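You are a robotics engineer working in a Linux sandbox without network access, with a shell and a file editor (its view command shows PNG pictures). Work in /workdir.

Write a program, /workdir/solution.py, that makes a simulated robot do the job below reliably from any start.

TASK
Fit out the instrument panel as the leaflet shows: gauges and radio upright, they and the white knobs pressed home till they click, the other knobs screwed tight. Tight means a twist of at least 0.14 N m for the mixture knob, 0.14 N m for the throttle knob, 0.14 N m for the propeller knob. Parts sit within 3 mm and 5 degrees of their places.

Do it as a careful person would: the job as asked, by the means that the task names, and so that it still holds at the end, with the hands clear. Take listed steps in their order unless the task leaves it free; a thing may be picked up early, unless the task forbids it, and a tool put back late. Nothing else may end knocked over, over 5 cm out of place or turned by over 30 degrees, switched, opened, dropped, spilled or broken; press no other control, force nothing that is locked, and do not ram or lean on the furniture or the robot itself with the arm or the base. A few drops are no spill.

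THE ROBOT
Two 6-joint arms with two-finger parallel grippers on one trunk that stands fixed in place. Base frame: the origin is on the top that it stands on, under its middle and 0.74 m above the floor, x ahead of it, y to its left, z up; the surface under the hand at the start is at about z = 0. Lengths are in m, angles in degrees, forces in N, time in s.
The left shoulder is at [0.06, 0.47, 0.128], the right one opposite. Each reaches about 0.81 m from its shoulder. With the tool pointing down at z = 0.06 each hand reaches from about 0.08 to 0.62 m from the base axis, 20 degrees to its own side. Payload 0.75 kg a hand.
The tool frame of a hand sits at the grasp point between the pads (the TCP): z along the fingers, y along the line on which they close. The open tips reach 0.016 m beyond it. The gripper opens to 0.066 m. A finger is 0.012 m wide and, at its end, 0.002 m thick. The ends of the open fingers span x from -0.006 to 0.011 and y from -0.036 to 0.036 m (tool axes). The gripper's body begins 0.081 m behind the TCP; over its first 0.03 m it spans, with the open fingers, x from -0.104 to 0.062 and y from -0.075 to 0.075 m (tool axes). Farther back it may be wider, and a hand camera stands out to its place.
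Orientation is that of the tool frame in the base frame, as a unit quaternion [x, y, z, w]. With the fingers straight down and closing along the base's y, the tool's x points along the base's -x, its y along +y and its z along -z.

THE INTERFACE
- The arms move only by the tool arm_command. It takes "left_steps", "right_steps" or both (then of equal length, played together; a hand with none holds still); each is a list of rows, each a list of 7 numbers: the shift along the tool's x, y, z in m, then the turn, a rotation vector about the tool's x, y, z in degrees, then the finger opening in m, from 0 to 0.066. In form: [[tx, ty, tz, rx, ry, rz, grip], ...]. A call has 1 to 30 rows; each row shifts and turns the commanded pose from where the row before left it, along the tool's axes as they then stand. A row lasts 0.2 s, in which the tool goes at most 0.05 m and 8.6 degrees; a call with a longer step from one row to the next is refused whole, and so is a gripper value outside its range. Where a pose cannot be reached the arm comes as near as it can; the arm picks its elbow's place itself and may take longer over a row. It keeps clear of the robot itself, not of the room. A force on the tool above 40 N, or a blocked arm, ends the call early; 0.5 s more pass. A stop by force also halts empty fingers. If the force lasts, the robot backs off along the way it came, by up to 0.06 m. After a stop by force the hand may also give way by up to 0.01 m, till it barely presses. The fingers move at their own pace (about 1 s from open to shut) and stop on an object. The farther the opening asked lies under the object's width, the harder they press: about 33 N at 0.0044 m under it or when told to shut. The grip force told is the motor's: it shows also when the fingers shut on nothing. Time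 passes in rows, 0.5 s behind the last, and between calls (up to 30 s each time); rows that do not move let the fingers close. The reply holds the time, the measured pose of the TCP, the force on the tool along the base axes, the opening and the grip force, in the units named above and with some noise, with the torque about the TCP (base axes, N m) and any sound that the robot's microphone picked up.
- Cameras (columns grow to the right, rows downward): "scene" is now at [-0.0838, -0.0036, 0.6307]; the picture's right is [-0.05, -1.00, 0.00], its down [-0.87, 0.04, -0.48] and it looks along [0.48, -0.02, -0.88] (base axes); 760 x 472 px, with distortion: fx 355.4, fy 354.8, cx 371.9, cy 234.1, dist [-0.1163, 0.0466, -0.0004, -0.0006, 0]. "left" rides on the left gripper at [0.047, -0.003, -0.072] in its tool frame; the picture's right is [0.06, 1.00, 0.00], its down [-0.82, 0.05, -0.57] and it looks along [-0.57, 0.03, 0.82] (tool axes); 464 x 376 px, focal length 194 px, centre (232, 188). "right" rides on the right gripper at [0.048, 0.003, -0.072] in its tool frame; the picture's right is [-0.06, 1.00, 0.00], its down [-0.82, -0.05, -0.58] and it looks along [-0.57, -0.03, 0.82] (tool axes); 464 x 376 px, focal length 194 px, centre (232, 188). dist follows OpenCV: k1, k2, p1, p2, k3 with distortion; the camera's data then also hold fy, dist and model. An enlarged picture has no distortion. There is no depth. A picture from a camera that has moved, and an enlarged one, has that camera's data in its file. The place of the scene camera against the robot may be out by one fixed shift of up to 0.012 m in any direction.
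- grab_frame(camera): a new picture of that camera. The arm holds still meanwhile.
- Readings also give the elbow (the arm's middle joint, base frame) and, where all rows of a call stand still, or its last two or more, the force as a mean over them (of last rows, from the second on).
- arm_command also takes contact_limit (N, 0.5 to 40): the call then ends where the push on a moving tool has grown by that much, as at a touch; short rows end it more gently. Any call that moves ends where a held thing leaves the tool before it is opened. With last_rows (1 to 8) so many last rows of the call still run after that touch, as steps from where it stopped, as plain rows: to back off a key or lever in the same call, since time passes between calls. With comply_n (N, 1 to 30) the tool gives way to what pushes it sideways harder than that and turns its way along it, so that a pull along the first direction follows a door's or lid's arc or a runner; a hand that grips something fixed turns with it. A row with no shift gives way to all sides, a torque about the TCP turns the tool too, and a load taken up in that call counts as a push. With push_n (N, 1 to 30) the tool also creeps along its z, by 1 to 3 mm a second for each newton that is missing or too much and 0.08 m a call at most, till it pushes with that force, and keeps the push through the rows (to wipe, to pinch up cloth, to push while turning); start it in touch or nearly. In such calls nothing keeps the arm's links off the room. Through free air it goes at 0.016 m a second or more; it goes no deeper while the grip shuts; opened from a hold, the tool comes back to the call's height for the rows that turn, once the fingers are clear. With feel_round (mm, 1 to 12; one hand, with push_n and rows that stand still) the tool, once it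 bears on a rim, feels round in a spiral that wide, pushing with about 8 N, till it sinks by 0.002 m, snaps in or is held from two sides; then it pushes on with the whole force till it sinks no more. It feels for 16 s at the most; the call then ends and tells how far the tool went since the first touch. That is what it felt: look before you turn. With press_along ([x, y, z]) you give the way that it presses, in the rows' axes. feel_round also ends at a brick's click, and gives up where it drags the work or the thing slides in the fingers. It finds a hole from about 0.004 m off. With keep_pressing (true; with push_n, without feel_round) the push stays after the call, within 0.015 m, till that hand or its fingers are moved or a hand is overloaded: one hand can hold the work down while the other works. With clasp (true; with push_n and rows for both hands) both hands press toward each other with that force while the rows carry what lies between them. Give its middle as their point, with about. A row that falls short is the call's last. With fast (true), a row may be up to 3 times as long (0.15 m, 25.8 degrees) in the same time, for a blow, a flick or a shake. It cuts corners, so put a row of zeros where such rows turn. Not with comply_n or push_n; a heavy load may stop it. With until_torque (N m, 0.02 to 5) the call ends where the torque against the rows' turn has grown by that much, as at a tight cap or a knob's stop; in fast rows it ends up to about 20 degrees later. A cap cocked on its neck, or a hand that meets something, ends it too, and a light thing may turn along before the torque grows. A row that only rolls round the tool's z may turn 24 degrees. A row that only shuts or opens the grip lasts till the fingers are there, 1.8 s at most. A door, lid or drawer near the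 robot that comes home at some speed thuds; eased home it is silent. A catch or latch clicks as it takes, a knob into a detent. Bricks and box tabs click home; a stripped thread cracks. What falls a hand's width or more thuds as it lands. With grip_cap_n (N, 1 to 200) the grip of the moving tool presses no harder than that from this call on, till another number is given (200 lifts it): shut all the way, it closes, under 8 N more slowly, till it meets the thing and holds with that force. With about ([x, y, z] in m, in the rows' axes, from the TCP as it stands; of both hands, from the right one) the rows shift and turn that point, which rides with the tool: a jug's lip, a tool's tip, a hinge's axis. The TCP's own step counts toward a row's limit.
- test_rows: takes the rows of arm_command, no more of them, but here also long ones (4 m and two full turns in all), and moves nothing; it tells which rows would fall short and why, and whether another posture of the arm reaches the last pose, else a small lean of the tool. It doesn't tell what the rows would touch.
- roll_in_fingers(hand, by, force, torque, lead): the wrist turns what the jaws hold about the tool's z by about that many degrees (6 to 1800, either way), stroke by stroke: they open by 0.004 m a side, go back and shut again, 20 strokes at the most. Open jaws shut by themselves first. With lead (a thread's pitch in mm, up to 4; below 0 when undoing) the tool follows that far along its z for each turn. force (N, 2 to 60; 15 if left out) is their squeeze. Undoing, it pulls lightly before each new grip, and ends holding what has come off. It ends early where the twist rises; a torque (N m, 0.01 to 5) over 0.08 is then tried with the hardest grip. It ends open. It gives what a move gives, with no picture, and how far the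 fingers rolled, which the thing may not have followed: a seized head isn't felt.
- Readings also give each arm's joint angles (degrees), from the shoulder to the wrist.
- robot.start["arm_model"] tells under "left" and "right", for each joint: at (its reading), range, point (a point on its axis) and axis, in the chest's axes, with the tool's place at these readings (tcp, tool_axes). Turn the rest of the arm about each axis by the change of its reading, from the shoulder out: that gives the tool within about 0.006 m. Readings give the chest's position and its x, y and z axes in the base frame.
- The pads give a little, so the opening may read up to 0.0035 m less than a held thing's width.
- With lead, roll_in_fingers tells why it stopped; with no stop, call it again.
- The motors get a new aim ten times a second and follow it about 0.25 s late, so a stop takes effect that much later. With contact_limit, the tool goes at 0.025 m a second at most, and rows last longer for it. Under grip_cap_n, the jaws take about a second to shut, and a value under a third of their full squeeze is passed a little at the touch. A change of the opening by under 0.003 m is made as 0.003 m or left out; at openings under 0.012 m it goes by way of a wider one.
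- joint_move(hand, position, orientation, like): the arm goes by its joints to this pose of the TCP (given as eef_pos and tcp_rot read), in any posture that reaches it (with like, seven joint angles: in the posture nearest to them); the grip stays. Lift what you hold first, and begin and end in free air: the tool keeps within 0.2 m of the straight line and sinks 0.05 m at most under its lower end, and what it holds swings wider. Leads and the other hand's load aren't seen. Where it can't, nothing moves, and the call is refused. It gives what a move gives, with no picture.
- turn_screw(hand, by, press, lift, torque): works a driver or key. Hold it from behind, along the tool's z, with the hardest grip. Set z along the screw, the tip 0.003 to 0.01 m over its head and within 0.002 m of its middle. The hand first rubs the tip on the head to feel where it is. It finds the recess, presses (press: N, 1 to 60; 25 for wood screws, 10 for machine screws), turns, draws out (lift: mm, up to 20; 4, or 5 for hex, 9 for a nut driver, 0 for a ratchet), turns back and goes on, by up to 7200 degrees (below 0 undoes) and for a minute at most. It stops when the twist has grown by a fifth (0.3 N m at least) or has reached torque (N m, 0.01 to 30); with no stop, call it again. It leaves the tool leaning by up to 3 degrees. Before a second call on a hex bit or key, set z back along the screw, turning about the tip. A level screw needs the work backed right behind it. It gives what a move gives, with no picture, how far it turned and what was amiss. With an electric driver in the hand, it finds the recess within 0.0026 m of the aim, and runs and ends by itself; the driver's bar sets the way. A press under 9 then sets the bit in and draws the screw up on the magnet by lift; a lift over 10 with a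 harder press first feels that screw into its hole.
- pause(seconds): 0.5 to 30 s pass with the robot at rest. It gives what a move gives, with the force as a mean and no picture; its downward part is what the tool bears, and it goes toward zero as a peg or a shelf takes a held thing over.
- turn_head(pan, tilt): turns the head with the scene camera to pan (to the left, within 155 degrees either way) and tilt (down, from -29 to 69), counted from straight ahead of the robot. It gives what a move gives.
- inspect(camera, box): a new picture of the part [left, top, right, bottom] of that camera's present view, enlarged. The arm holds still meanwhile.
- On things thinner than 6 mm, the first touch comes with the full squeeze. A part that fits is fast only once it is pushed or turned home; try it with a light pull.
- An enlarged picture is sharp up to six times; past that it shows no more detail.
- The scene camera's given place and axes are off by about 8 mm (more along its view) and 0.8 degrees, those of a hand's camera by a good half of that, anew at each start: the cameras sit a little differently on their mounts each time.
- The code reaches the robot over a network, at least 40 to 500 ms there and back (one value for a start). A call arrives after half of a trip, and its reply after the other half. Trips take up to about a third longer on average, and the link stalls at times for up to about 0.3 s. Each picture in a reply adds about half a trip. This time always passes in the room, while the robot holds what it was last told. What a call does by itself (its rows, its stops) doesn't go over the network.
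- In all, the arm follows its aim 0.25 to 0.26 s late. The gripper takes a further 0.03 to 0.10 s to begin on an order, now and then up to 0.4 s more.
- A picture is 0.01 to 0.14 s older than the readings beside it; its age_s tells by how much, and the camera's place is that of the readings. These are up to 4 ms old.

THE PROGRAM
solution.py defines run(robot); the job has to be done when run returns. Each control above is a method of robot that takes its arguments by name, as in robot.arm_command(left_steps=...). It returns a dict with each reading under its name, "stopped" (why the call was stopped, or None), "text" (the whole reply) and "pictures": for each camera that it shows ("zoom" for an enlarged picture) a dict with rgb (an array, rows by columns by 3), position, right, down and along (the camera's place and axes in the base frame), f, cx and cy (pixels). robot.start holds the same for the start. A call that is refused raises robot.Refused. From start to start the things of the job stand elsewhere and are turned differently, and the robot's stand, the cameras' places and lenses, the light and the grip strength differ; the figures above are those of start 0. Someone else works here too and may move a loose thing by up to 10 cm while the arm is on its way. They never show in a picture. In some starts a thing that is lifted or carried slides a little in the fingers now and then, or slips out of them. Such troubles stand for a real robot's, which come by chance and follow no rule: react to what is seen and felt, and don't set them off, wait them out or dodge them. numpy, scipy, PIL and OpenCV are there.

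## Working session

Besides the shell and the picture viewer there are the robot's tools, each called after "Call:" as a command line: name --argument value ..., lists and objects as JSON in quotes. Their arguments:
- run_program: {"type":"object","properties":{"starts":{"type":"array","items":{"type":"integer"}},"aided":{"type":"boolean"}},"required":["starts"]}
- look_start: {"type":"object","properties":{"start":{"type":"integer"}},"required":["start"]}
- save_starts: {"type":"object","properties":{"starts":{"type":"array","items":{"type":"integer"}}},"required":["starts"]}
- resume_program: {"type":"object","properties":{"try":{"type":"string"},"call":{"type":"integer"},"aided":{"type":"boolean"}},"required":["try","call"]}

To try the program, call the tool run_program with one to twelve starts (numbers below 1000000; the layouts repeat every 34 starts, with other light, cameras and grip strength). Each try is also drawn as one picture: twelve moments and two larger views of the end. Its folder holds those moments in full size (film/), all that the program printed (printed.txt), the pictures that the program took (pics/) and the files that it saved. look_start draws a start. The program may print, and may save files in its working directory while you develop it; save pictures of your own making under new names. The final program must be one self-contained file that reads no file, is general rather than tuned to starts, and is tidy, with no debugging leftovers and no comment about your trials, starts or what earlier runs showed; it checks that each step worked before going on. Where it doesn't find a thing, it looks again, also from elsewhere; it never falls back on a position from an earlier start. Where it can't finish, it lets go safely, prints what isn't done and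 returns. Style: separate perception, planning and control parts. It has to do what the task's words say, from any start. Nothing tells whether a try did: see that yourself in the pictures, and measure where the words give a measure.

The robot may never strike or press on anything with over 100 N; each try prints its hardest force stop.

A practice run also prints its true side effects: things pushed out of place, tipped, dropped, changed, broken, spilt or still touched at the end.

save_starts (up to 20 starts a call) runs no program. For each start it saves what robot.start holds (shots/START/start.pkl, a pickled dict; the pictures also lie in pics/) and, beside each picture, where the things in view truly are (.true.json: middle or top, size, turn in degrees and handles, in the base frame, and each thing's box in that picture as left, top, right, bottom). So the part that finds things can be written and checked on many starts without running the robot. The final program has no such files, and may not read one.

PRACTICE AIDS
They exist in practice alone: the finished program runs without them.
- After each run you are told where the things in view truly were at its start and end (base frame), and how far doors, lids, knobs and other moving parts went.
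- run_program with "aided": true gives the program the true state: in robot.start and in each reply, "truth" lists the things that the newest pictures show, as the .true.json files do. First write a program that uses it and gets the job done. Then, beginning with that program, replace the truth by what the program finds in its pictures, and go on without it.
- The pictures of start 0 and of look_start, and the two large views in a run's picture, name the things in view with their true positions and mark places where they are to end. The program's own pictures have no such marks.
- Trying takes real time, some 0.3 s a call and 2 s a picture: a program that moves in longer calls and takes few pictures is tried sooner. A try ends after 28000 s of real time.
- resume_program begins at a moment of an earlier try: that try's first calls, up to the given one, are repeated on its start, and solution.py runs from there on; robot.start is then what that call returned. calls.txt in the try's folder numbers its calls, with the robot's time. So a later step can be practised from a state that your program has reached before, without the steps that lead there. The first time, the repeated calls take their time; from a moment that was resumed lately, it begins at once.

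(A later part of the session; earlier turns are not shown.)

```bash
cd /workdir; cat src/75_carry.py
```

```text
class Handling:
    """What one hand does with one part."""

    def __init__(self, part, arm, scout, planner):
        self.part, self.arm, self.scout, self.planner, self.bench = part, arm, scout, planner, scout.bench

    def measure(self, frames, reach, spread):
        """The part's pose near one of some frames, from an enlarged picture."""
        fit = self.part.best_fit(self.arm.look(self.part.corners(frames[0], 0.004 + reach)), frames, reach, spread)
        if not self.part.is_shown_by(fit):
            raise Trouble(f"the {self.part.name} is not where the hand expects it")
        return fit.frame

    def check_seat(self):
        """See that the part sits in its place; gives the panel's pose as this hand has it."""
        part, panel = self.part, self.scout.panel_seen_by(self.arm)
        part.frame = None
        seen = self.measure([panel @ part.home], 0.005, part.seat_doubt)
        part.frame = self.bench.panel.frame @ inverse(panel) @ seen
        if not self.bench.seats(part):
            raise Trouble(f"the {part.name} does not sit in its place")
        return panel

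    def has_clicked(self):
        self.part.fast |= any("snap" in sound or "click" in sound for sound in self.arm.heard)
        return self.part.fast

    def press_till_click(self, forces):
        here = self.arm.q.copy()
        for force in forces:
            if not self.has_clicked():
                self.arm.press(here, force)
        self.arm.relax()
        return self.has_clicked()


class Pressing(Handling):
    """Pressing a seated part home with the shut fingertips of the hand that stands best for it."""

    def __init__(self, part, scout, planner):
        arm, self.touch = planner.presser(part)
        super().__init__(part, arm, scout, planner)

    def run(self):
        arm, panel = self.arm, self.bench.panel.frame
        self.planner.avoid(arm, self.touch)
        arm.grip = 0.0
        self.scout.bring(arm, arm.calibration.lifted(self.touch, 0.03))
        touch = self.scout.panel_seen_by(arm) @ inverse(panel) @ self.touch
        proud = max(0.0, (self.part.frame - panel @ self.part.home)[2, 3])
        arm.heard.clear()
        arm.glide(shift(z=proud + 0.008) @ touch)
        arm.settle(shift(z=proud + 0.007) @ touch, point=(0, 0, Hand.TIP))
        arm.glide(shift(z=-0.003) @ touch, 0.004)
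        clicked = self.press_till_click((17, 25, 33, 41, 48))
        arm.rise(0.05)
        arm.set_grip(0.04)
        arm.reset_aim()
        self.check_seat()
        if not clicked:
            raise Trouble(f"the {self.part.name} does not click home")


class Carry(Handling):
    """One leg with one part, from taking hold of it to letting go."""

    # Sideways offsets at which a part is offered again when it does not go in.
    OFFSETS = [(0, 0), (0, 0), (0.001, 0), (-0.001, 0), (0, 0.001), (0, -0.001)]

    def __init__(self, part, leg, scout, planner):
        super().__init__(part, leg.arm, scout, planner)
        self.leg, self.grasp = leg, leg.grasp
        self.held = None  # The part's pose in the tool's frame.
        self.on_panel = self.bench.seats(part)
        self.attempt = 0

    def run(self):
        where = self.leg.start
        try:
            if self.on_panel:
                return self.tighten(self.return_to_knob())
            self.pick_up()
            where = self.leg.end
            if not self.leg.ends_home:
                self.put_down(self.leg.end)
            elif isinstance(self.part, ScrewKnob):
                self.tighten(self.offer(self.thread_catches))
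            else:
                self.offer(self.snaps_in)
                self.let_go()
                self.check_seat()
        except Exception:
            self.planner.avoid(self.arm, where @ self.grasp.frame)
            with contextlib.suppress(Trouble):
                self.give_up()
            if self.part.frame is None and not self.on_panel:
                self.part.lost_at = self.arm.tool[:3, 3]
            raise

    def pick_up(self):
        arm, part, grasp = self.arm, self.part, self.grasp
        self.hover(self.leg.start)
        self.spot(self.leg.start, 0.006, 0.004, 3)
        arm.glide(arm.calibration.lifted(part.frame @ grasp.frame, 0.022))
        self.spot(part.frame, 0.003, 0.0015, 1)
        goal = part.frame @ grasp.frame
        if not arm.glide(goal, 0.01) or all(arm.settle(goal, 0.0008, 3, (0, 0, Hand.TIP)) > 0.004 for _ in range(2)):
            raise Trouble(f"the fingers do not get round the {part.name}")
        self.held, part.frame, part.fast = inverse(arm.tool) @ part.frame, None, False
        arm.set_grip(0)
        self.regauge()
        arm.rise(Planner.LIFT)
        self.regauge()

    def hover(self, frame):
        self.arm.grip = self.grasp.opening
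        self.scout.bring(self.arm, self.arm.calibration.lifted(frame @ self.grasp.frame, Planner.LIFT))

    def spot(self, frame, reach, metres, degrees):
        """Measure the part where it lies, and see that the leg still suits it."""
        part = self.part
        try:
            part.frame = self.measure(part.lookalikes(frame), reach, part.doubt(frame, metres, degrees))
        except Trouble:
            part.decoys.append(frame)
            part.frame = None
            raise
        if gap(part.frame, frame)[1] > 45 or self.bench.seats(part):
            raise Trouble(f"the {part.name} lies otherwise than it seemed")

    def check_grip(self):
        if not -min(0.0052, self.grasp.width / 2) < self.arm.opening - self.grasp.width < 0.004:
            self.held = None
            raise Trouble(f"the fingers do not hold the {self.part.name}")

    def regauge(self):
        """Measure how the part sits in the fingers now; it may have slid, or swung about their closing line."""
        self.check_grip()
        pads = shift(z=Hand.TIP - 0.005)
        swings = [pads @ turn(Y, angle) @ inverse(pads) for angle in (0, 7, -7, 15, -15, 25, -25)]
        frame = self.measure([self.arm.tool @ swing @ self.held for swing in swings], 0.005, self.part.loose_doubt)
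        self.held = inverse(self.arm.tool) @ frame

    def tool_for(self, frame, above=0.0):
        """The tool's pose that has the held part at that height over a frame."""
        goal = shift(z=above) @ frame @ inverse(self.held)
        if self.arm.kinematics.ease(self.arm.calibration.joints(goal)) < -4:
            raise Trouble(f"the {self.part.name} has turned too far in the fingers")
        return goal

    def carry_over(self, frame, above):
        solids = self.bench.obstacles(self.part) + [Bench.CLUTTER]
        self.arm.travel(self.arm.calibration.lifted(self.tool_for(frame), above), solids, self.part.corners(self.held))
        self.regauge()

    def let_go(self):
        arm = self.arm
        self.part.frame, self.held = arm.tool @ self.held, None
        arm.set_grip(self.grasp.opening, grip_cap_n=200)
        arm.glide(arm.calibration.lifted(arm.tool @ shift(z=-0.05), 0.01))
        arm.reset_aim()

    def put_down(self, place):
        self.carry_over(place, 0.05)
        self.arm.glide(self.tool_for(place, 0.008))
        self.regauge()
        self.arm.glide(self.tool_for(place, -0.002), 0.004)
        self.arm.relax()
        self.let_go()
        self.part.frame = place

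    def offer(self, goes_on):
        """Offer the part at its place until a test says that it is on; gives its home."""
        self.carry_over(self.leg.end, self.part.entry + 0.02)
        self.arm.heard.clear()
        for self.attempt, offset in enumerate(self.OFFSETS):
            home = self.line_up(offset)
            if goes_on(home):
                self.on_panel = True
                return home
            self.arm.relax()
            self.arm.rise(max(0.0, (home - self.arm.tool @ self.held)[2, 3] + self.part.entry + 0.012))
            self.regauge()
        raise Trouble(f"the {self.part.name} does not go on")

    def line_up(self, offset):
        """Hold the part just over its hole or shaft; gives its home as seen from here."""
        arm, part = self.arm, self.part
        on_panel = inverse(self.bench.panel.frame) @ self.leg.end
        lead_in = self.dipped(-0.002) @ shift(z=0.003) if isinstance(part, Radio) else np.eye(4)
        if lean_of(self.grasp.frame @ self.held) > part.MOST_PIVOT:
            raise Trouble(f"the {part.name} has swung in the fingers")
        arm.glide(self.tool_for(self.leg.end @ lead_in, part.entry + 0.005), 0.008)
        for _ in range(3):
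            home = self.scout.panel_seen_by(arm, part.solids(arm.tool @ self.held)) @ shift(*offset) @ on_panel
            arm.settle(self.tool_for(home @ lead_in, part.entry + 0.004), 0.0005, 6, self.foot)
            self.regauge()
            miss = placed(arm.tool, self.foot) - placed(home @ lead_in, -part.height * Z)
            if np.linalg.norm(miss[:2]) < 0.0007:
                break
        return home

    def dipped(self, slide):
        """The radio's pose against its home with one end lower, and slid by so much toward that end.

        The end away from the shoulder goes first, since the arm levels it on the way down.
        """
        outward = (self.leg.end[:3, 3] - self.arm.kinematics.shoulder) @ self.leg.end[:3, 0]
        end = math.copysign(1, outward) * (-1 if self.attempt % 3 == 2 else 1)
        foot = shift(z=-self.part.height)
        return shift(x=end * slide) @ foot @ turn(Y, 3.5 * end) @ inverse(foot)

    @property
    def foot(self):
        """The middle of the held part's underside, in the tool's frame."""
        return placed(self.held, -self.part.height * Z)

    def lies_below(self, height, home):
        """Whether the held part is upright and less than so high over its home. In touch it is not always seen well."""
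        self.check_grip()
        with contextlib.suppress(Trouble):
            self.regauge()
        frame = self.arm.tool @ self.held
        return (frame - home)[2, 3] < height and lean_of(frame) < 6

    def snaps_in(self, home):
        """Lower the part into its hole or onto its shaft, and press it."""
        if not (self.slides_in(home) if isinstance(self.part, Radio) else self.drops_in(home)):
            return False
        if not self.has_clicked():
            self.arm.glide(self.tool_for(home, -0.001), 0.006)
        return self.press_till_click((10, 17, 24)) or self.lies_below(self.part.most_proud, home)

    def slides_in(self, home):
        """Put the radio's lower end into the slot and slide it up to the slot's end, so that the other end fits."""
        for slide in (-0.002, 0.0025):
            self.arm.nudge(self.tool_for(home @ self.dipped(slide), self.part.entry - 0.002), self.foot)
        return self.sinks(home)

    def drops_in(self, home):
        """Lower the part, and feel round if it lands on the rim."""
        if self.sinks(home):
            return True
        if lean_of(self.arm.tool @ self.held) > 6:
            return False
        self.arm.feel_round()
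        return self.sinks(home)

    def sinks(self, home):
        """Whether the part follows the hand down past the rim, stage by stage."""
        for aim, least in self.part.ENTRY_STAGES:
            if (self.arm.tool @ self.held - home)[2, 3] > self.part.entry - least - 0.002:
                self.arm.nudge(self.tool_for(home, self.part.entry - aim), self.foot)
            if not self.lies_below(self.part.entry - least, home):
                return False
        return True

    def thread_catches(self, home):
        """Press the knob on, turn it and try it with a light pull."""
        arm = self.arm
        arm.nudge(self.tool_for(home, ScrewKnob.THREAD - 0.005), self.foot)
        arm.twist(160, until_torque=0.15)
        arm.glide(shift(z=0.009) @ arm.tool, 0.003)
        return self.lies_below(ScrewKnob.THREAD + 0.004, home)

    def return_to_knob(self):
        """Put the open fingers round a knob that sits on its thread; gives its home."""
        self.hover(self.leg.end)
        home = self.check_seat() @ inverse(self.bench.panel.frame) @ self.leg.end
        if not self.arm.glide(home @ self.grasp.frame, 0.01):
            raise Trouble(f"the fingers do not get round the {self.part.name}")
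        return home

    def tighten(self, home):
        """Run the knob down stroke by stroke with a light grip, and end with a slow, firm twist against its stop."""
        arm = self.arm
        arm.relax()
        for _ in range(14):
            self.regrip(home, -160, 15)
            if not self.stroke(160, until_torque=0.12):
                self.regrip(home, min(arm.twist_angle, 120), 200)
                if not self.stroke(arm.twist_angle + 28, 1.0, until_torque=ScrewKnob.TORQUE):
                    self.part.fast = True
                    self.let_go()
                    self.check_seat()
                    return
        raise Trouble(f"the {self.part.name} does not get tight")

    def stroke(self, *twist, **limit):
        """Twist the held knob. False where its stop ends the twist."""
        finished = self.arm.twist(*twist, **limit)
        self.check_grip()
        if not finished and "torque" not in self.arm.stopped:
            raise Trouble(f"the hand was stopped while it turned the {self.part.name}")
        return finished

    def regrip(self, home, angle, squeeze):
        """Open the fingers, roll them to an angle, centre them on the knob and shut them again."""
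        arm = self.arm
        arm.set_grip(self.grasp.width + 0.011)
        arm.twist(angle)
        goal = swung(arm.tool, -Z)
        goal[:3, 3] = placed(home, self.grasp.frame[:3, 3])
        arm.settle(goal, 0.0012, 3)
        arm.set_grip(0, grip_cap_n=squeeze)
        self.held = inverse(arm.tool) @ home
        self.check_grip()

    def give_up(self):
        """After trouble: stand what is carried on the table, and take the hand clear."""
        arm = self.arm
        arm.relax()
        if self.held is not None and not self.on_panel and arm.opening > 0.6 * self.grasp.width:
            return self.put_aside()
        if arm.opening > 0.003:
            arm.set_grip(max(arm.opening, self.grasp.opening), grip_cap_n=200)
        arm.rise(max(0.0, (0.16 if self.on_panel else 0.12) - arm.tool[2, 3]))
        arm.set_grip(self.grasp.opening, grip_cap_n=200)
        arm.reset_aim()
        if self.on_panel:
            self.check_seat()

    def put_aside(self):
        """Set the part down at the nearest free place, or else where it came from."""
        arm, part = self.arm, self.part
        arm.rise(max(0.0, 0.1 - part.corners(arm.tool @ self.held)[:, 2].min()))
        arm.reset_aim()
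        place = self.planner.place_for(part, arm, replace(self.grasp, frame=inverse(self.held)), arm.tool @ self.held)
        goal = self.leg.start @ self.grasp.frame if place is None else place @ inverse(self.held)
        with contextlib.suppress(Trouble):
            arm.travel(arm.calibration.lifted(goal, 0.05), self.bench.obstacles(part), part.corners(self.held))
            arm.glide(shift(z=-0.002) @ goal, 0.008)
            arm.relax()
        self.let_go()
        part.frame = None
```

```bash
cd /workdir; cat src/50_planning.py
```

```text
class Bench:
    """What stands on the table, as far as it is known."""

    # In the panel's frame: the far strip of the table with the other things on it, and the room round the table.
    OUT_OF_BOUNDS = [box(2, 0.2, -0.06, 0.05, y=0.48), box(2, 0.2, -0.06, 1, y=0.57),
                     box(0.2, 2, -0.06, 1, x=0.9), box(0.2, 2, -0.06, 1, x=-0.9)]
    # Any loose thing may have been moved, so the hand crosses the table above all of them.
    CLUTTER = box(2, 2, 0, 0.035)

    def __init__(self, shoulders):
        self.panel = Panel()
        self.leaflet = []
        self.parts = kit()
        mast = Solid(turn(Y, -11) @ shift(z=0.3), (0.034, 0.034, 0.3), True)
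        self.robot = [post(0.052, 0, 0.075), mast]
        for x, y, _ in shoulders:
            self.robot += [post(0.11, 0, 0.012, x, y), post(0.086, 0, 0.16, x, y), box(0.14, 0.1, 0, 0.08, x - 0.13, y)]

    def set_leaflet(self, foot):
        self.leaflet = [Solid(foot @ turn(Y, 29) @ shift(0.01, 0, 0.155), (0.012, 0.216, 0.158)),
                        box(0.19, 0.43, 0, 0.03, x=0.11).at(foot)]

    def seats(self, part):
        """Whether the part is known to sit in its place, fast or not."""
        if part.frame is None:
            return False
        off = inverse(self.panel.frame @ part.home) @ part.frame
        return (np.linalg.norm(off[:2, 3]) < 0.0035 and -0.005 < off[2, 3] < part.most_proud and lean_of(off) < 5
                and (len(part.SPINS) > 1 or abs(yaw_of(off)) < 5))

    def part_solids(self, without=None):
        return [solid for part in self.parts if part.frame is not None and part is not without
                for solid in part.solids()]

    def solids(self, without=None):
        return self.robot + self.panel.solids() + self.leaflet + self.part_solids(without)

    def obstacles(self, without=None):
        return self.solids(without) + [solid.at(self.panel.frame) for solid in self.OUT_OF_BOUNDS]


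def clearance(arm, postures, opening, solids, load=np.zeros((0, 3)), strict=False):
    """The least room that the gripper, its load and the forearm keep from the solids.

    Fingertips need less; if strict, they too have no room where they touch.
    """
    skin = Hand.skin(opening)
    bulk = np.r_[np.minimum(-0.15 * skin[:, 2] - 0.004, 0.008), np.zeros(len(load)), [0.045] * 3, [0.035] * 3]
    clouds = []
    for q in postures:
        tool, (elbow, wrist, _) = arm.calibration.tool(q), arm.kinematics.chain(q)
        clouds.append(np.r_[placed(tool, np.r_[skin, load, [(0, 0, -0.15), (0, 0, -0.2)]]),
                            [wrist + (elbow - wrist) * t for t in (0.2, 0.4, 0.6, 0.8)]])
    clouds = np.array(clouds)
    low, high = clouds.min((0, 1)) - 0.08, clouds.max((0, 1)) + 0.08
    room = min(0.03, (clouds[..., 2] - bulk)[:, bulk > 0].min())
    for solid in solids:
        if solid.distance(np.clip(solid.frame[:3, 3], low, high)) < max(solid.half):
            distances = solid.distance(clouds)
            room = min(room, (distances - bulk).min(), 4 * distances.min() if strict else room)
    return room


def raised(arm, q, height):
    """The posture with the tool lifted to at least that height."""
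    tool = arm.calibration.tool(q)
    if tool[2, 3] >= height:
        return q
    lifted = arm.calibration.joints(arm.calibration.lifted(tool, height - tool[2, 3]))
    lifted[5] = q[5] + wrapped(lifted[5] - q[5])
    return np.clip(lifted, *(arm.kinematics.limits + (5, -5)).T)


def drawn_in(arm, q):
    """The posture with the tool as high and turned as before, but near enough for the elbow to be well bent."""
    tool, twist = arm.kinematics.forward(q), q[5]
    inward = pose(0.01 * unit((arm.kinematics.shoulder - tool[:3, 3]) * (1, 1, 0)))
    while arm.kinematics.bend(q) < 45:
        tool = inward @ tool
        q = arm.kinematics.solve(tool)
    return np.r_[q[:5], twist]


def joint_line(arm, start, end):
    """Postures from start to end, a row apart."""
    knots = [arm.kinematics.forward(q) for q in np.linspace(start, end, 5)]
    distance, angle = np.sum([gap(a, b) for a, b in zip(knots, knots[1:])], 0)
    return list(np.linspace(start, end, 2 + int(max(distance / 0.036, angle / 7.4)))[1:])


def route(arm, goal, opening, solids, load):
    """Postures that lead to the goal: straight if that is free, else over the top; None if there is no way."""
    at_ends = clearance(arm, [arm.q, goal], opening, solids, load)
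    best = (max(-0.01, min(0.002, at_ends - 0.002)), None)
    for height in (0.0, 0.13, 0.17, 0.22, 0.3):
        stops = [arm.q, raised(arm, arm.q, height), raised(arm, goal, height), goal]
        if np.abs(goal - arm.q).max() > 30:
            stops[2:2] = [drawn_in(arm, stops[1] + (stops[2] - stops[1]) * share) for share in (0.2, 0.8)]
        path = [q for a, b in zip(stops, stops[1:]) if np.abs(a - b).max() > 1e-6 for q in joint_line(arm, a, b)]
        path = path or [goal]
        dense = [q for a, b in zip([arm.q, *path], path) for q in ((a + b) / 2, b)]
        room = clearance(arm, dense, opening, solids, load)
        if room > best[0]:
            best = (room, path)
        if room >= min(0.02, at_ends - 0.001):
            break
    return best[1]


def view_pose(arm, target, distance, yaw, tilt):
    """The tool's pose at which its camera has the target in clear view beyond the fingers."""
    tool = turn(Z, yaw) @ FINGERS_DOWN @ turn(Y, tilt)
    camera = tool @ arm.calibration.mount
    tool[:3, 3] = target - distance * unit(camera[:3, 2] - 0.3 * camera[:3, 1]) - camera[:3, 3]
    return tool


def panel_view(arm, bench, twist, tilt):
    """The tool's pose for a view of the panel with the wrist so twisted and tilted, or None."""
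    for aside in np.arange(0, 0.2, 0.02):
        target = bench.panel.frame[:3, 3] + math.copysign(aside, arm.kinematics.shoulder[1]) * Y
        bearing = math.degrees(math.atan2(*(target - arm.kinematics.shoulder)[1::-1]))
        tool = view_pose(arm, target, 0.19, bearing + twist, tilt)
        q = arm.calibration.joints(tool)
        if arm.kinematics.ease(q) > 9 and clearance(arm, [q], Hand.OPEN, bench.obstacles()) > 0.02:
            return tool
    return None


def views_of(arms, target, solids):
    """Arms and tool poses for open views of a point: the steepest first, then slanting ones from all round."""
    views = []
    for arm, yaw, tilt in itertools.product(arms, range(0, 360, 30), (-20, 0, 20, 35)):
        tool = view_pose(arm, target, 0.25, yaw, tilt)
        q, eye = arm.calibration.joints(tool), placed(tool, arm.calibration.mount[:3, 3])
        if arm.kinematics.ease(q) > 3 and clearance(arm, [q], Hand.OPEN, solids) > 0.015:
            views.append((unit(eye - target), arm, tool))
    for wanted in (Z, Z + X, Z + Y, Z - Y, Z - X)[:len(views)]:
        yield views.pop(np.argmax([view[0] @ wanted for view in views]))[1:]


@dataclass
class Leg:
    """One carry: an arm takes the part where it starts and lets go of it at the end, on the table or at home."""
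    arm: "Arm"
    grasp: Grasp
    start: np.ndarray
    end: np.ndarray
    ends_home: bool
    merit: float


class Planner:
    """Chooses arm and grasp, and a place to set a part down where no single grasp serves."""

    LIFT = 0.06
    # The room wanted round the hand; the lesser figures eat into its margins, for a part that lies hemmed in.
    ROOMS = (0.003, -0.002, -0.008)
    GOOD = 20

    def __init__(self, bench, arms):
        self.bench, self.arms = bench, arms
        self.failures = []

    def avoid(self, arm, tool):
        """Think less of holds like this one from now on."""
        self.failures.append((arm, tool))

    def dislike(self, arm, tool):
        return 6 * sum(other is arm and np.less(gap(tool, failed), (0.02, 20)).all() for other, failed in self.failures)

    def rate(self, arm, grasp, part, frame, solids, is_home=False, least_room=ROOMS[0]):
        """How well an arm can hold a part at a pose (0: not at all), and the best of the poses that look like it."""
        options = []
        if np.linalg.norm(frame[:3, 3] - arm.kinematics.shoulder) < 0.76:
            for spin in part.spins(frame):
                spun = frame @ turn(Z, spin)
                tool = spun @ grasp.frame
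                stops = tool, shift(z=(part.entry + 0.008) * is_home) @ tool, arm.calibration.lifted(tool, self.LIFT)
                postures = [arm.calibration.joints(stop) for stop in stops]
                ease, twist = min(map(arm.kinematics.ease, postures)), arm.kinematics.sense * postures[0][5]
                if ease > 1:
                    dislike = self.dislike(arm, tool) + (part.awkwardness(twist) if is_home else 0.005 * abs(twist))
                    options.append((min(ease, 15) - dislike, postures, spun))
        best = (0.0, frame)
        for ease, postures, spun in sorted(options, key=lambda option: -option[0]):
            if best[0] > max(0, ease + 15.99):
                break
            room = clearance(arm, postures, grasp.opening, solids, strict=True)
            if room > least_room:
                best = max(best, (max(0.1, ease + 1000 * min(room, 0.016)), spun), key=lambda option: option[0])
        return best

    def holds(self, part, frame, grasps, solids, **options):
        """The arms and grasps that can hold the part at a pose, each with its merit and the pose as held."""
        rated = [(arm, grasp, *self.rate(arm, grasp, part, frame, solids, **options))
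                 for arm in self.arms for grasp in grasps]
        return [hold for hold in rated if hold[2] > 0]

    def best_leg(self, part, holds, end, solids, ends_home=False):
        legs = []
        for arm, grasp, merit, start in holds:
            end_merit, spun = self.rate(arm, grasp, part, end, solids, ends_home)
            if end_merit > 0:
                merit = 0.7 * min(merit, end_merit) + 0.3 * max(merit, end_merit)
                legs.append(Leg(arm, grasp, start, spun, ends_home, merit * (1 - abs(grasp.tilt) / 270)))
        return max(legs, key=lambda leg: leg.merit, default=None)

    def free_places(self, part, frame, rest, solids):
        """Poses on the table with room round the part, those on its way from a pose to its home first."""
        here, home = frame[:3, 3] * (1, 1, 0), (self.bench.panel.frame @ part.home)[:3, 3]
        spots = np.r_[[here], lattice(13, 25, 0.04).reshape(-1, 3) + (0.28, 0, 0)]
        outline = part.corners(rest) * (1, 1, 0) + 0.012 * Z
        outline = np.r_[outline, (outline + outline.mean(0)) / 2, [outline.mean(0)]]
        for spot in sorted(spots, key=lambda p: np.linalg.norm(p - here) + 0.7 * np.linalg.norm(p - home)):
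            for yaw in range(0, 360 // len(part.SPINS), 30):
                points = placed(upright(spot, yaw), outline)
                if all(solid.distance(points).min() > 0.022 for solid in solids):
                    yield upright(spot, yaw) @ rest

    def by_way_of_table(self, part, holds, rest, onward, solids, to_beat=0.0):
        """The best leg to a place on the table from which one of the onward holds can take the part."""
        if not holds or not onward:
            return None
        best, enough = (to_beat, None), min(self.GOOD + 4, 0.7 * max(hold[2] for hold in holds) + 6)
        for count, place in enumerate(self.free_places(part, part.frame, rest, solids)):
            leg = self.best_leg(part, holds, place, solids)
            if leg and leg.merit > best[0]:
                after = self.best_leg(part, onward, place, solids)
                if after and min(leg.merit, after.merit) > best[0]:
                    best = (min(leg.merit, after.merit), leg)
            if best[1] and best[0] > enough - count / 20 or to_beat and count > 200:
                break
        return best[1]

    def place_for(self, part, arm, grasp, frame):
        """The nearest place at which an arm can set down the part that it holds at a pose, or None."""
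        solids = self.bench.obstacles(part)
        for place in self.free_places(part, frame, part.rest(frame), solids):
            merit, spun = self.rate(arm, grasp, part, place, solids)
            if merit > 12:
                return spun
        return None

    def next_leg(self, part):
        """The leg that takes the part home, or one after which that is possible or much easier; else None."""
        solids = self.bench.obstacles(part)
        for room in self.ROOMS:
            holds = self.holds(part, part.frame, part.grasps(part.frame), solids, least_room=room)
            leg = self.leg_from(part, holds, solids)
            if leg:
                return leg
        return None

    def leg_from(self, part, holds, solids):
        home = self.bench.panel.frame @ part.home
        fitting = [grasp for grasp in part.grasps(home) if abs(grasp.tilt) <= part.MOST_TILT]
        at_home = self.holds(part, home, fitting, solids, is_home=True)
        if lean_of(part.frame) < 45:
            upright_enough = [hold for hold in holds if abs(hold[1].tilt) <= part.MOST_TILT]
            direct = self.best_leg(part, upright_enough, home, solids, True)
            if self.bench.seats(part) or direct and direct.merit > self.GOOD:
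                return direct
            to_beat = direct.merit + 4 if direct else 0
            return self.by_way_of_table(part, holds, part.standing, at_home, solids, to_beat) or direct
        righting = [hold for hold in holds if hold[1].rights]
        moving = [hold for hold in holds if not hold[1].rights]
        righted = part.righted(part.frame)
        onward = at_home if righted is part.standing else self.righting_holds(part, righted)
        return (self.by_way_of_table(part, righting, righted, onward, solids)
                or self.by_way_of_table(part, moving, part.rest(part.frame), self.righting_holds(part, part.frame), solids))

    def righting_holds(self, part, frame):
        return [(arm, grasp, 100, None) for arm in self.arms for grasp in part.grasps(frame) if grasp.rights]

    def presser(self, part):
        """The arm and the tool's pose that press best on a fitted part: fingers upright, elbow well bent."""
        solids, face, options = self.bench.obstacles(part), (self.bench.panel.frame @ part.home)[:3, 3], []
        for arm, yaw, tilt in itertools.product(self.arms, range(0, 360, 30), (0, 12, 24)):
            tool = pinch(face, yaw, tilt, 0).frame
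            q = arm.calibration.joints(tool)
            if arm.kinematics.ease(q) > 1 and clearance(arm, [q], 0, solids) > 0:
                merit = min(arm.kinematics.bend(q), 70) - 1.5 * tilt - 0.05 * abs(q[5]) - self.dislike(arm, tool)
                options.append((merit, arm, tool))
        if not options:
            raise Trouble(f"no hand can press on the {part.name}")
        return max(options, key=lambda option: option[0])[1:]
```

```bash
cd /workdir; cat src/30_things.py
```

```text
# ======================================================================================
# Perception: what the things look like and what room they take
# ======================================================================================

# Mixes of red, green and blue in which black and grey things stand out.
BLACK, GREY = np.array([-0.4, -0.4, -0.2]), np.array([-0.8, -0.3, 0.6])


def ring(radius, z, count=24):
    angles = np.linspace(0, 2 * np.pi, count, endpoint=False)
    return np.c_[radius * np.cos(angles), radius * np.sin(angles), np.full(count, z)]


@dataclass
class Solid:
    """A box or a cylinder about the origin of a frame."""
    frame: np.ndarray
    half: tuple
    is_round: bool = False

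    def at(self, frame):
        return Solid(frame @ self.frame, self.half, self.is_round)

    def corners(self, margin=0.0):
        x, y, z = np.add(self.half, margin)
        if self.is_round:
            return placed(self.frame, np.r_[ring(x, -z, 12), ring(x, z, 12)])
        return placed(self.frame, list(itertools.product((-x, x), (-y, y), (-z, z))))

    def bevelled(self, bevel):
        """The corners of the box with its edges bevelled."""
        signs = np.array(list(itertools.product((-1, 1), repeat=3)))
        return placed(self.frame, np.concatenate([signs * (self.half - bevel * (1 - axis)) for axis in np.eye(3)]))

    def distance(self, points):
        local = np.abs(placed(inverse(self.frame), points))
        if self.is_round:
            beyond = np.stack([np.hypot(local[..., 0], local[..., 1]), local[..., 2]], -1) - self.half[1:]
        else:
            beyond = local - self.half
        return np.linalg.norm(np.maximum(beyond, 0), axis=-1) + np.minimum(beyond.max(-1), 0)


def box(width, depth, bottom, top, x=0.0, y=0.0):
    return Solid(shift(x, y, (bottom + top) / 2), (width / 2, depth / 2, (top - bottom) / 2))


def post(radius, bottom, top, x=0.0, y=0.0):
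    return Solid(shift(x, y, (bottom + top) / 2), (radius, radius, (top - bottom) / 2), True)


def rod(radius, start, end):
    length = np.linalg.norm(end - start)
    return Solid(swung(pose((start + end) / 2), end - start), (radius, radius, length / 2 + radius / 2), True)


class Panel:
    """The panel's frame lies at the middle of its top: x to the right and y up, as its labels read."""

    HEIGHT, WIDTH, DEPTH = 0.051, 0.330, 0.235
    HOLE, SLOT = (0.0457, 0.0457), (0.1007, 0.0267)
    SHAFT_TOP = 0.0305
    # Name: the place's x and y, its label's y and width.
    PLACES = {
        "airspeed": (-0.118, 0.076, 0.041, 0.040), "horizon": (-0.042, 0.076, 0.041, 0.038),
        "altitude": (0.034, 0.076, 0.041, 0.038), "turn": (-0.118, -0.002, -0.037, 0.024),
        "heading": (-0.042, -0.002, -0.037, 0.038), "climb": (0.034, -0.002, -0.037, 0.028),
        "radio": (-0.042, -0.078, -0.1055, 0.028), "throttle": (0.122, 0.074, 0.047, 0.042),
        "propeller": (0.122, 0.004, -0.023, 0.046), "mixture": (0.122, -0.066, -0.093, 0.038)}

    def __init__(self):
        self.frame = None
        self.words, self.letters = [], []
        for index, (x, _, y, width) in enumerate(self.PLACES.values()):
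            artwork = Artwork(144 * (index % 6), 144 + 42 * (index // 6), 144, 42)
            self.words.append(Print(artwork, (x, y, 0), [(0, 0, width + 0.002, 0.014)]))
            self.letters.append(Print(artwork, (x, y, 0), [(k * width / 3, 0, width / 3 + 0.002, 0.013)
                                                           for k in (-1, 0, 1)]))

    @classmethod
    def place(cls, name, z=0.0):
        return shift(*cls.PLACES[name][:2], z)

    def solids(self):
        shafts = [post(0.005, 0, self.SHAFT_TOP, *self.PLACES[name][:2]) for name in list(self.PLACES)[7:]]
        return [solid.at(self.frame) for solid in (box(self.WIDTH, self.DEPTH, -self.HEIGHT, 0),
                                                   box(self.WIDTH + 0.044, 0.026, -self.HEIGHT, -0.042), *shafts)]

    def openings(self):
        return [box(*(self.SLOT if name == "radio" else self.HOLE), -0.001, 0).at(self.frame @ self.place(name))
                for name in list(self.PLACES)[:7]]

    def measure(self, sights, frame, reach, spread):
        if reach > 0.003:
            frame = fit_pose(sights, frame, self.words, (reach, reach / 3), spread).frame
        return fit_pose(sights, frame, self.letters, (0.002, 0.001), spread)


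class Hand:
    """The gripper in its tool frame."""

    TIP = 0.016
    OPEN = 0.066
    # Corners of the finger on the +y side, y counted from its pad.
    FINGER = np.array([(0.008, 0, TIP), (-0.002, 0, TIP), (0.008, 0.002, TIP), (-0.002, 0.002, TIP),
                       (0.019, 0.006, -0.036), (-0.022, 0.006, -0.036), (0.019, 0.025, -0.036),
                       (-0.018, 0.025, -0.036)])
    ROOT = np.array(list(itertools.product((-0.028, 0.028), (0.006, 0.036), (-0.036, -0.085))))
    BODY = [box(0.075, 0.15, -0.13, -0.081, x=-0.002), box(0.07, 0.05, -0.135, -0.081, x=-0.07),
            box(0.026, 0.026, -0.095, -0.062, x=0.05)]
    TIP_EDGES = np.array([[(0.0154, 0.0179, -0.0196), (0.0084, 0.0025, 0.0152)],
                          [(0.007, 0, 0.0159), (-0.0008, 0, 0.016)],
                          [(-0.0016, 0.0001, 0.0142), (-0.0136, 0.0035, -0.0166)]])

    @staticmethod
    def both_sides(points, opening):
        return [(points + (0, opening / 2, 0)) * (1, side, 1) for side in (-1, 1)]

    @classmethod
    def fingers(cls, opening):
        """The convex pieces that hide things from the hand's camera."""
        root = cls.ROOT * (1, 1, 0) + (0, 0, -0.04)
        return cls.both_sides(cls.FINGER, opening) + cls.both_sides(np.r_[root, root * (0.7, 1, 1.5)], opening)

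    @classmethod
    def tips(cls, opening):
        left, right = cls.both_sides(cls.TIP_EDGES, opening)
        return Edges(BLACK, 25, np.r_[left, right[:, ::-1]])

    @classmethod
    def skin(cls, opening):
        """Points spread over the gripper, for judging its clearance."""
        finger = np.concatenate([cls.FINGER[:4] * (1 - t) + cls.FINGER[4:] * t for t in (0, 0.15, 0.3, 0.5, 0.75, 1)])
        finger = np.r_[finger, (finger[0::2] + finger[1::2]) / 2, cls.ROOT]
        grid = np.array(list(itertools.product((-1, 0, 1), (-1, -0.5, 0, 0.5, 1), (-1, 1))))
        return np.concatenate(cls.both_sides(finger, opening) + [placed(s.frame, grid * s.half) for s in cls.BODY])


@dataclass
class Grasp:
    """A tool pose in a part's frame, the width that the fingers hold there and their opening on the way in."""
    frame: np.ndarray
    width: float
    opening: float
    tilt: float
    rights: bool = False  # It can turn the part a quarter of a turn nearer to standing face up.

    def moved(self, by):
        return replace(self, frame=by @ self.frame)


def pinch(point, yaw, tilt, width, pad_middle=0.003, rights=False):
    """The grasp with the middle of the fingertips at a point, turned and then tipped about their closing line."""
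    frame = upright(point, yaw) @ FINGERS_DOWN @ turn(Y, tilt) @ shift(-pad_middle, 0, -Hand.TIP)
    return Grasp(frame, width, min(width + 0.014, Hand.OPEN), tilt, rights)


def level_doubt(frame, metres, degrees):
    """The doubt about a pose, along its axes, where it can only slide and turn on a level top."""
    up = np.abs(frame[2, :3])
    return np.r_[metres * (1 - up) + 0.001 * up, degrees * up ** 4 + 0.2]


class Part:
    """A loose part. Its frame lies at the middle of its face, with z out of the face.

    Its home is a pose on the panel; entry is how far above that it first meets its hole or shaft.
    """

    TILTS = (0, 12, -12, 24, -24, 35)
    SPINS = (0,)
    FACE_SIZE = None  # The size of the square of artwork by which it is found.
    LEAST_SHARE = 0.4
    # The most that the hand may lean while it fits the part, and that the part may turn in the fingers.
    MOST_TILT, MOST_PIVOT = 35, 12
    # On its way in: how deep it is lowered, and how deep it must then be seen.
    ENTRY_STAGES = ((0.007, 0.003), (0.012, 0.007))
    loose_doubt = seat_doubt = (0.003, 0.003, 0.003, 3, 3, 3)

    def __init__(self, name, height, shape, features, home, entry):
        self.name, self.height, self.shape, self.features = name, height, shape, features
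        self.home, self.entry = home, entry
        self.standing = shift(z=height)
        self.rests = [self.standing]
        self.frame = None
        self.fast = False  # It has clicked, or is tight.
        self.decoys = []  # Places where it seemed to lie, but the hand did not find it.
        self.lost_at = None  # Where it went missing.

    def solids(self, frame=None):
        return [solid.at(self.frame if frame is None else frame) for solid in self.shape]

    def corners(self, frame=None, margin=0.0):
        return np.concatenate([solid.corners(margin) for solid in self.solids(frame)])

    @property
    def most_proud(self):
        """How far over its home it stands at most, once it is in its hole or on its shaft."""
        return self.entry - self.ENTRY_STAGES[-1][1]

    def rest(self, frame):
        """The posture on the table that is nearest to a pose."""
        return max(self.rests, key=lambda rest: rest[2, :3] @ frame[2, :3])

    def righted(self, frame):
        """The posture on the table into which a part that lies so is turned next."""
        return self.standing

    def spins(self, frame):
        """The turns about its z that make no difference to taking the part at a pose."""
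        return self.SPINS

    def features_in(self, sight, frame):
        return self.features

    def lookalikes(self, frame):
        """The poses that are easily taken for this one, itself first."""
        return [frame]

    def awkwardness(self, twist):
        """What speaks against fitting the part with the last joint at this angle."""
        return 0.005 * abs(twist)

    def doubt(self, frame, metres, degrees):
        """How far the part may lie from this frame, along the frame's axes."""
        rest = self.rest(frame)
        if self.FACE_SIZE and (angle_between(rest[2, :3], frame[2, :3]) > 2 or frame[2, 3] > rest[2, 3] + 0.005):
            return np.repeat((metres, degrees), 3)
        return level_doubt(frame, metres, degrees * (len(self.SPINS) == 1))

    def is_shown_by(self, fit):
        return fit.agreeing >= 3 and fit.share >= self.LEAST_SHARE

    def measure(self, sight, frame, reach, spread):
        """The best fit near a frame; where it is poor, fits from some frames round about are tried as well."""
        reaches = [r for r in (reach, reach / 2, reach / 4) if r > 0.001] + [0.001, 0.001]
        features = self.features_in(sight, frame)
        best = fit_pose([sight], frame, features, reaches, spread)
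        steps = np.diag(np.r_[spread[:3], np.radians(spread[3:])])[np.r_[spread] > (0.0015,) * 3 + (1.5,) * 3]
        for step in [sign * step for step in steps[::-1] for sign in (2, -2)]:
            if best.share < 0.8:
                other = fit_pose([sight], frame @ pose(step[:3], step[3:]), features, reaches, spread)
                best = other if other.agreeing > best.agreeing else best
        return best

    def best_fit(self, sight, frames, reach, spread):
        """The fit near the first of some frames that fits well, or else the best one; spread is along the first's axes."""
        fits = []
        for frame in frames:
            shares = (frames[0][:3, :3].T @ frame[:3, :3]) ** 2
            fits.append(self.measure(sight, frame, reach, np.sqrt(np.reshape(spread, (2, 3)) ** 2 @ shares).ravel()))
            if fits[-1].share > 0.85:
                break
        return max(fits, key=lambda fit: fit.merit(frames[0]))


class Gauge(Part):
    HEIGHTS = {"airspeed": 0.033, "horizon": 0.045, "altitude": 0.039, "turn": 0.036, "heading": 0.042, "climb": 0.030}
    WIDTH, CASE, BEZEL, FACE_SIZE = 0.054, 0.045, 0.0115, 0.042
    QUARTERS = (0, 90, 180, 270)
    face_down = turn(X, 180)

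    def __init__(self, name):
        height = self.HEIGHTS[name]
        self.face = Artwork(144 * list(self.HEIGHTS).index(name), 0, 144, 144)
        steps = (-0.0162, -0.0054, 0.0054, 0.0162)
        tiles = [(x, y, 0.016, 0.016) for x in steps for y in steps if math.hypot(x, y) < 0.02]
        bezel, case = box(self.WIDTH, self.WIDTH, -self.BEZEL, 0), box(self.CASE, self.CASE, -height, -self.BEZEL)
        super().__init__(name + " gauge", height, [bezel, case], [Print(self.face, (0, 0, 0), tiles)],
                         Panel.place(name, self.BEZEL), height - self.BEZEL)
        rounded = [ring(0.005, 0, 12) + corner for corner in box(0.044, 0.044, -self.BEZEL, -0.0005).corners()]
        self.outlines = [Outline(None, 8, np.concatenate(rounded), case), Outline(None, 8, case.bevelled(0.001), bezel)]
        tipped = turn(X, math.degrees(math.atan2(height - self.BEZEL, (self.WIDTH - self.CASE) / 2)))
        self.lying = shift(z=-self.corners(tipped)[:, 2].min()) @ tipped
        self.rests += [self.face_down, *(self.lying @ turn(Z, spin) for spin in self.QUARTERS)]

    def righted(self, frame):
        return self.lying if lean_of(frame) > 135 else self.standing

    def spins(self, frame):
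        return self.QUARTERS if lean_of(frame) > 135 else self.SPINS

    def features_in(self, sight, frame):
        facing = angle_between(sight.frame[:3, 3] - frame[:3, 3], frame[:3, 2])
        return self.features + self.outlines if facing > 65 or lean_of(frame) > 45 else self.features

    def lookalikes(self, frame):
        return [frame @ turn(Z, spin) for spin in self.QUARTERS] if 45 < lean_of(frame) < 135 else [frame]

    def grasps(self, frame):
        """Standing, it is held by its bezel; face down, by its case; lying, by its bezel or by face and back."""
        if lean_of(frame) < 45:
            return [pinch((0, 0, -0.007), yaw, tilt, self.WIDTH) for yaw in self.QUARTERS for tilt in self.TILTS]
        if lean_of(frame) > 135:
            ways = (90, 0), (90, 20), (270, -20), (90, 38), (90, 42), (270, -55)
            return [pinch((0, 0.009, self.height - 0.012), yaw, tilt, self.CASE, rights=abs(tilt) > 30).moved(turn(Y, 180))
                    for yaw, tilt in ways]
        ways = (90, 32), (90, 40), (90, 60), (90, 80), (270, -40), (270, -48), (270, -64), (270, -80)
        grasps = [pinch((0, -0.003, -0.0075), yaw, tilt, self.WIDTH, rights=abs(tilt) < 50) for yaw, tilt in ways]
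        grasps += [pinch((0, 0, 0), yaw, tilt, self.height).moved(shift(0, 0.004, -self.height / 2) @ turn(X, -90))
                   for yaw in (0, 180) for tilt in (0, 20, -20)]
        upper_side = max((turn(Z, spin) for spin in self.QUARTERS), key=lambda spin: (frame @ spin)[2, 1])
        return [grasp.moved(upper_side) for grasp in grasps]

    def search(self, sight, centre, extent):
        return [face_match(sight, centre + self.height * Z, extent, self)]

    def search_tumbled(self, sight, centre, extent, colour):
        """The best places for it face down, and on its side facing each of four ways."""
        groups = [[turn(Z, first + yaw) @ rest for yaw in range(0, 90, 10)]
                  for first, rest in [(0, self.face_down), *((first, self.lying) for first in self.QUARTERS)]]
        return [match for postures in groups
                for match in silhouette_matches(sight, centre, extent, postures, colour, self.corners(np.eye(4)))[:2]]


class Radio(Part):
    BEZEL, SHAFT, SHAFTS, FACE_SIZE = 0.010, 0.010, (-0.040, 0.040), 0.034
    lying = shift(z=0.0182) @ turn(X, 80.5)

    def __init__(self):
        bezel, case = box(0.110, 0.034, -self.BEZEL, 0), box(0.100, 0.026, -0.036, -self.BEZEL)
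        shafts = [post(0.003, 0, self.SHAFT, x) for x in self.SHAFTS]
        self.face = Artwork(864, 0, 144, 84)
        digits = [(x, 0.003, 0.012, 0.015) for x in (-0.0125, -0.004, 0.004, 0.0125)]
        words = [(x, -0.0105, 0.012, 0.007) for x in (-0.0157, -0.0012, 0.0145)]
        features = [Print(self.face, (0, 0, 0.00085), digits), Print(self.face, (0, 0, 0.0004), words),
                    Outline(BLACK, 12, bezel.bevelled(0.001), case), Outline(GREY, 12, case.bevelled(0.001), bezel),
                    *(Disc(ring(0.003, 0.0092, 16) + x * X) for x in self.SHAFTS)]
        super().__init__("radio", 0.036, [bezel, case, *shafts], features,
                         Panel.place("radio", self.BEZEL), 0.036 - self.BEZEL)
        self.rests += [self.lying, self.lying @ turn(Z, 180)]

    def grasps(self, frame):
        """Standing, it is held by its bezel; lying, by a shaft or by face and back."""
        if lean_of(frame) < 45:
            return [pinch((0, 0, -0.0055), yaw, tilt, 0.034) for yaw in (0, 180) for tilt in self.TILTS]
        grasps = [pinch((x, -0.004, 0.0048), 90, tilt, 0.006, rights=True)
                  for x in self.SHAFTS for tilt in (32, 40, 48)]
        grasps += [pinch((x, -0.004, 0.0058), yaw, tilt, 0.006)
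                   for x in self.SHAFTS for yaw, tilt in ((90, 62), (270, -50), (270, -62))]
        for yaw, tilt in itertools.product((0, 180), self.TILTS):
            grasps.append(pinch((0, 0, 0), yaw, tilt, self.height).moved(shift(0, 0.002, -0.018) @ turn(X, -90)))
        return [grasp.moved(turn(Z, 0 if frame[2, 1] > 0 else 180)) for grasp in grasps]

    def lookalikes(self, frame):
        """Lying, it may rest on either long side; only its face tells which."""
        return [frame, frame @ turn(Z, 180)] if lean_of(frame) > 45 else [frame]

    def search(self, sight, centre, extent):
        body = np.concatenate([solid.corners() for solid in self.shape[:2]])
        along = np.linspace(-0.045, 0.045, 7)[:, None] * X
        tops = [(along * 1.15 + (0, 0.017, -0.005), "jet", 0.3), (along + (0, 0.013, -0.026), "jet", -0.3)]
        postures = [turn(Z, yaw) @ self.lying for yaw in range(0, 360, 10)]
        lying = silhouette_matches(sight, centre, extent, postures, "any", body, tops)[:1]
        return [*lying, face_match(sight, centre + self.height * Z, extent, self)]


class Knob(Part):
    SPINS = tuple(range(0, 360, 30))
    LEAST_SHARE = 0.62
    MOST_TILT = 0
    BEST_TWISTS = (-90, 90)
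    ENTRY_STAGES = Part.ENTRY_STAGES[:1]
    loose_doubt, seat_doubt = (0.002, 0.002, 0.001, 1, 1, 0.01), (0.001, 0.001, 0.003, 1, 1, 0.01)

    def __init__(self, name, colour, height, profile, home, entry):
        """The profile is radius and z of the top's rim, of the shoulder and of the side's lower end."""
        top, shoulder, foot = (ring(radius, z, 32) for radius, z in profile)
        self.colour, self.radius, self.body = colour, profile[1][0], np.r_[top, shoulder, foot]
        outline = Outline(None, 8, self.body, inner=(np.r_[top, shoulder], top))
        super().__init__(name + " knob", height, [post(self.radius, -height, 0)], [outline], home, entry)

    def awkwardness(self, twist):
        """The hand strays most along the arm; fingers that close that way keep the knob from swinging."""
        return 0.07 * np.clip(min(abs(twist - best) for best in self.BEST_TWISTS) - 15, 0, 75)

    def grasps(self, frame):
        return [pinch((0, 0, -0.0115 + abs(tilt) / 15000), 0, tilt, 2 * self.radius, 0) for tilt in self.TILTS]

    def search(self, sight, centre, extent):
        return silhouette_matches(sight, centre, extent, [self.standing], self.colour, self.body[::3])


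class PushKnob(Knob):
    def __init__(self, name, x):
        home = Panel.place("radio", Radio.BEZEL + 0.016) @ shift(x)
        profile = (0.00805, 0), (0.00955, -0.0016), (0.0095, -0.0144)
        super().__init__(name, "white", 0.0144, profile, home, Radio.SHAFT - 0.0015)


class ScrewKnob(Knob):
    THREAD = 0.006  # How far over its home the thread catches it.
    TORQUE = 0.26
    MOST_PIVOT = 4
    most_proud = THREAD + 0.003
    BEST_TWISTS = (-90,)

    def __init__(self, name, colour):
        home = Panel.place(name, Panel.SHAFT_TOP + 0.0125)
        profile = (0.01085, 0), (0.01385, -0.0038), (0.01385, -0.0154)
        super().__init__(name, colour, 0.020, profile, home, self.THREAD + 0.002)


def kit():
    """The parts in the leaflet's order."""
    return [*(Gauge(name) for name in Gauge.HEIGHTS), Radio(),
            *(PushKnob(name, x) for name, x in zip(("volume", "tuning"), Radio.SHAFTS)),
            ScrewKnob("mixture", "red"), ScrewKnob("propeller", "blue"), ScrewKnob("throttle", "black")]
```

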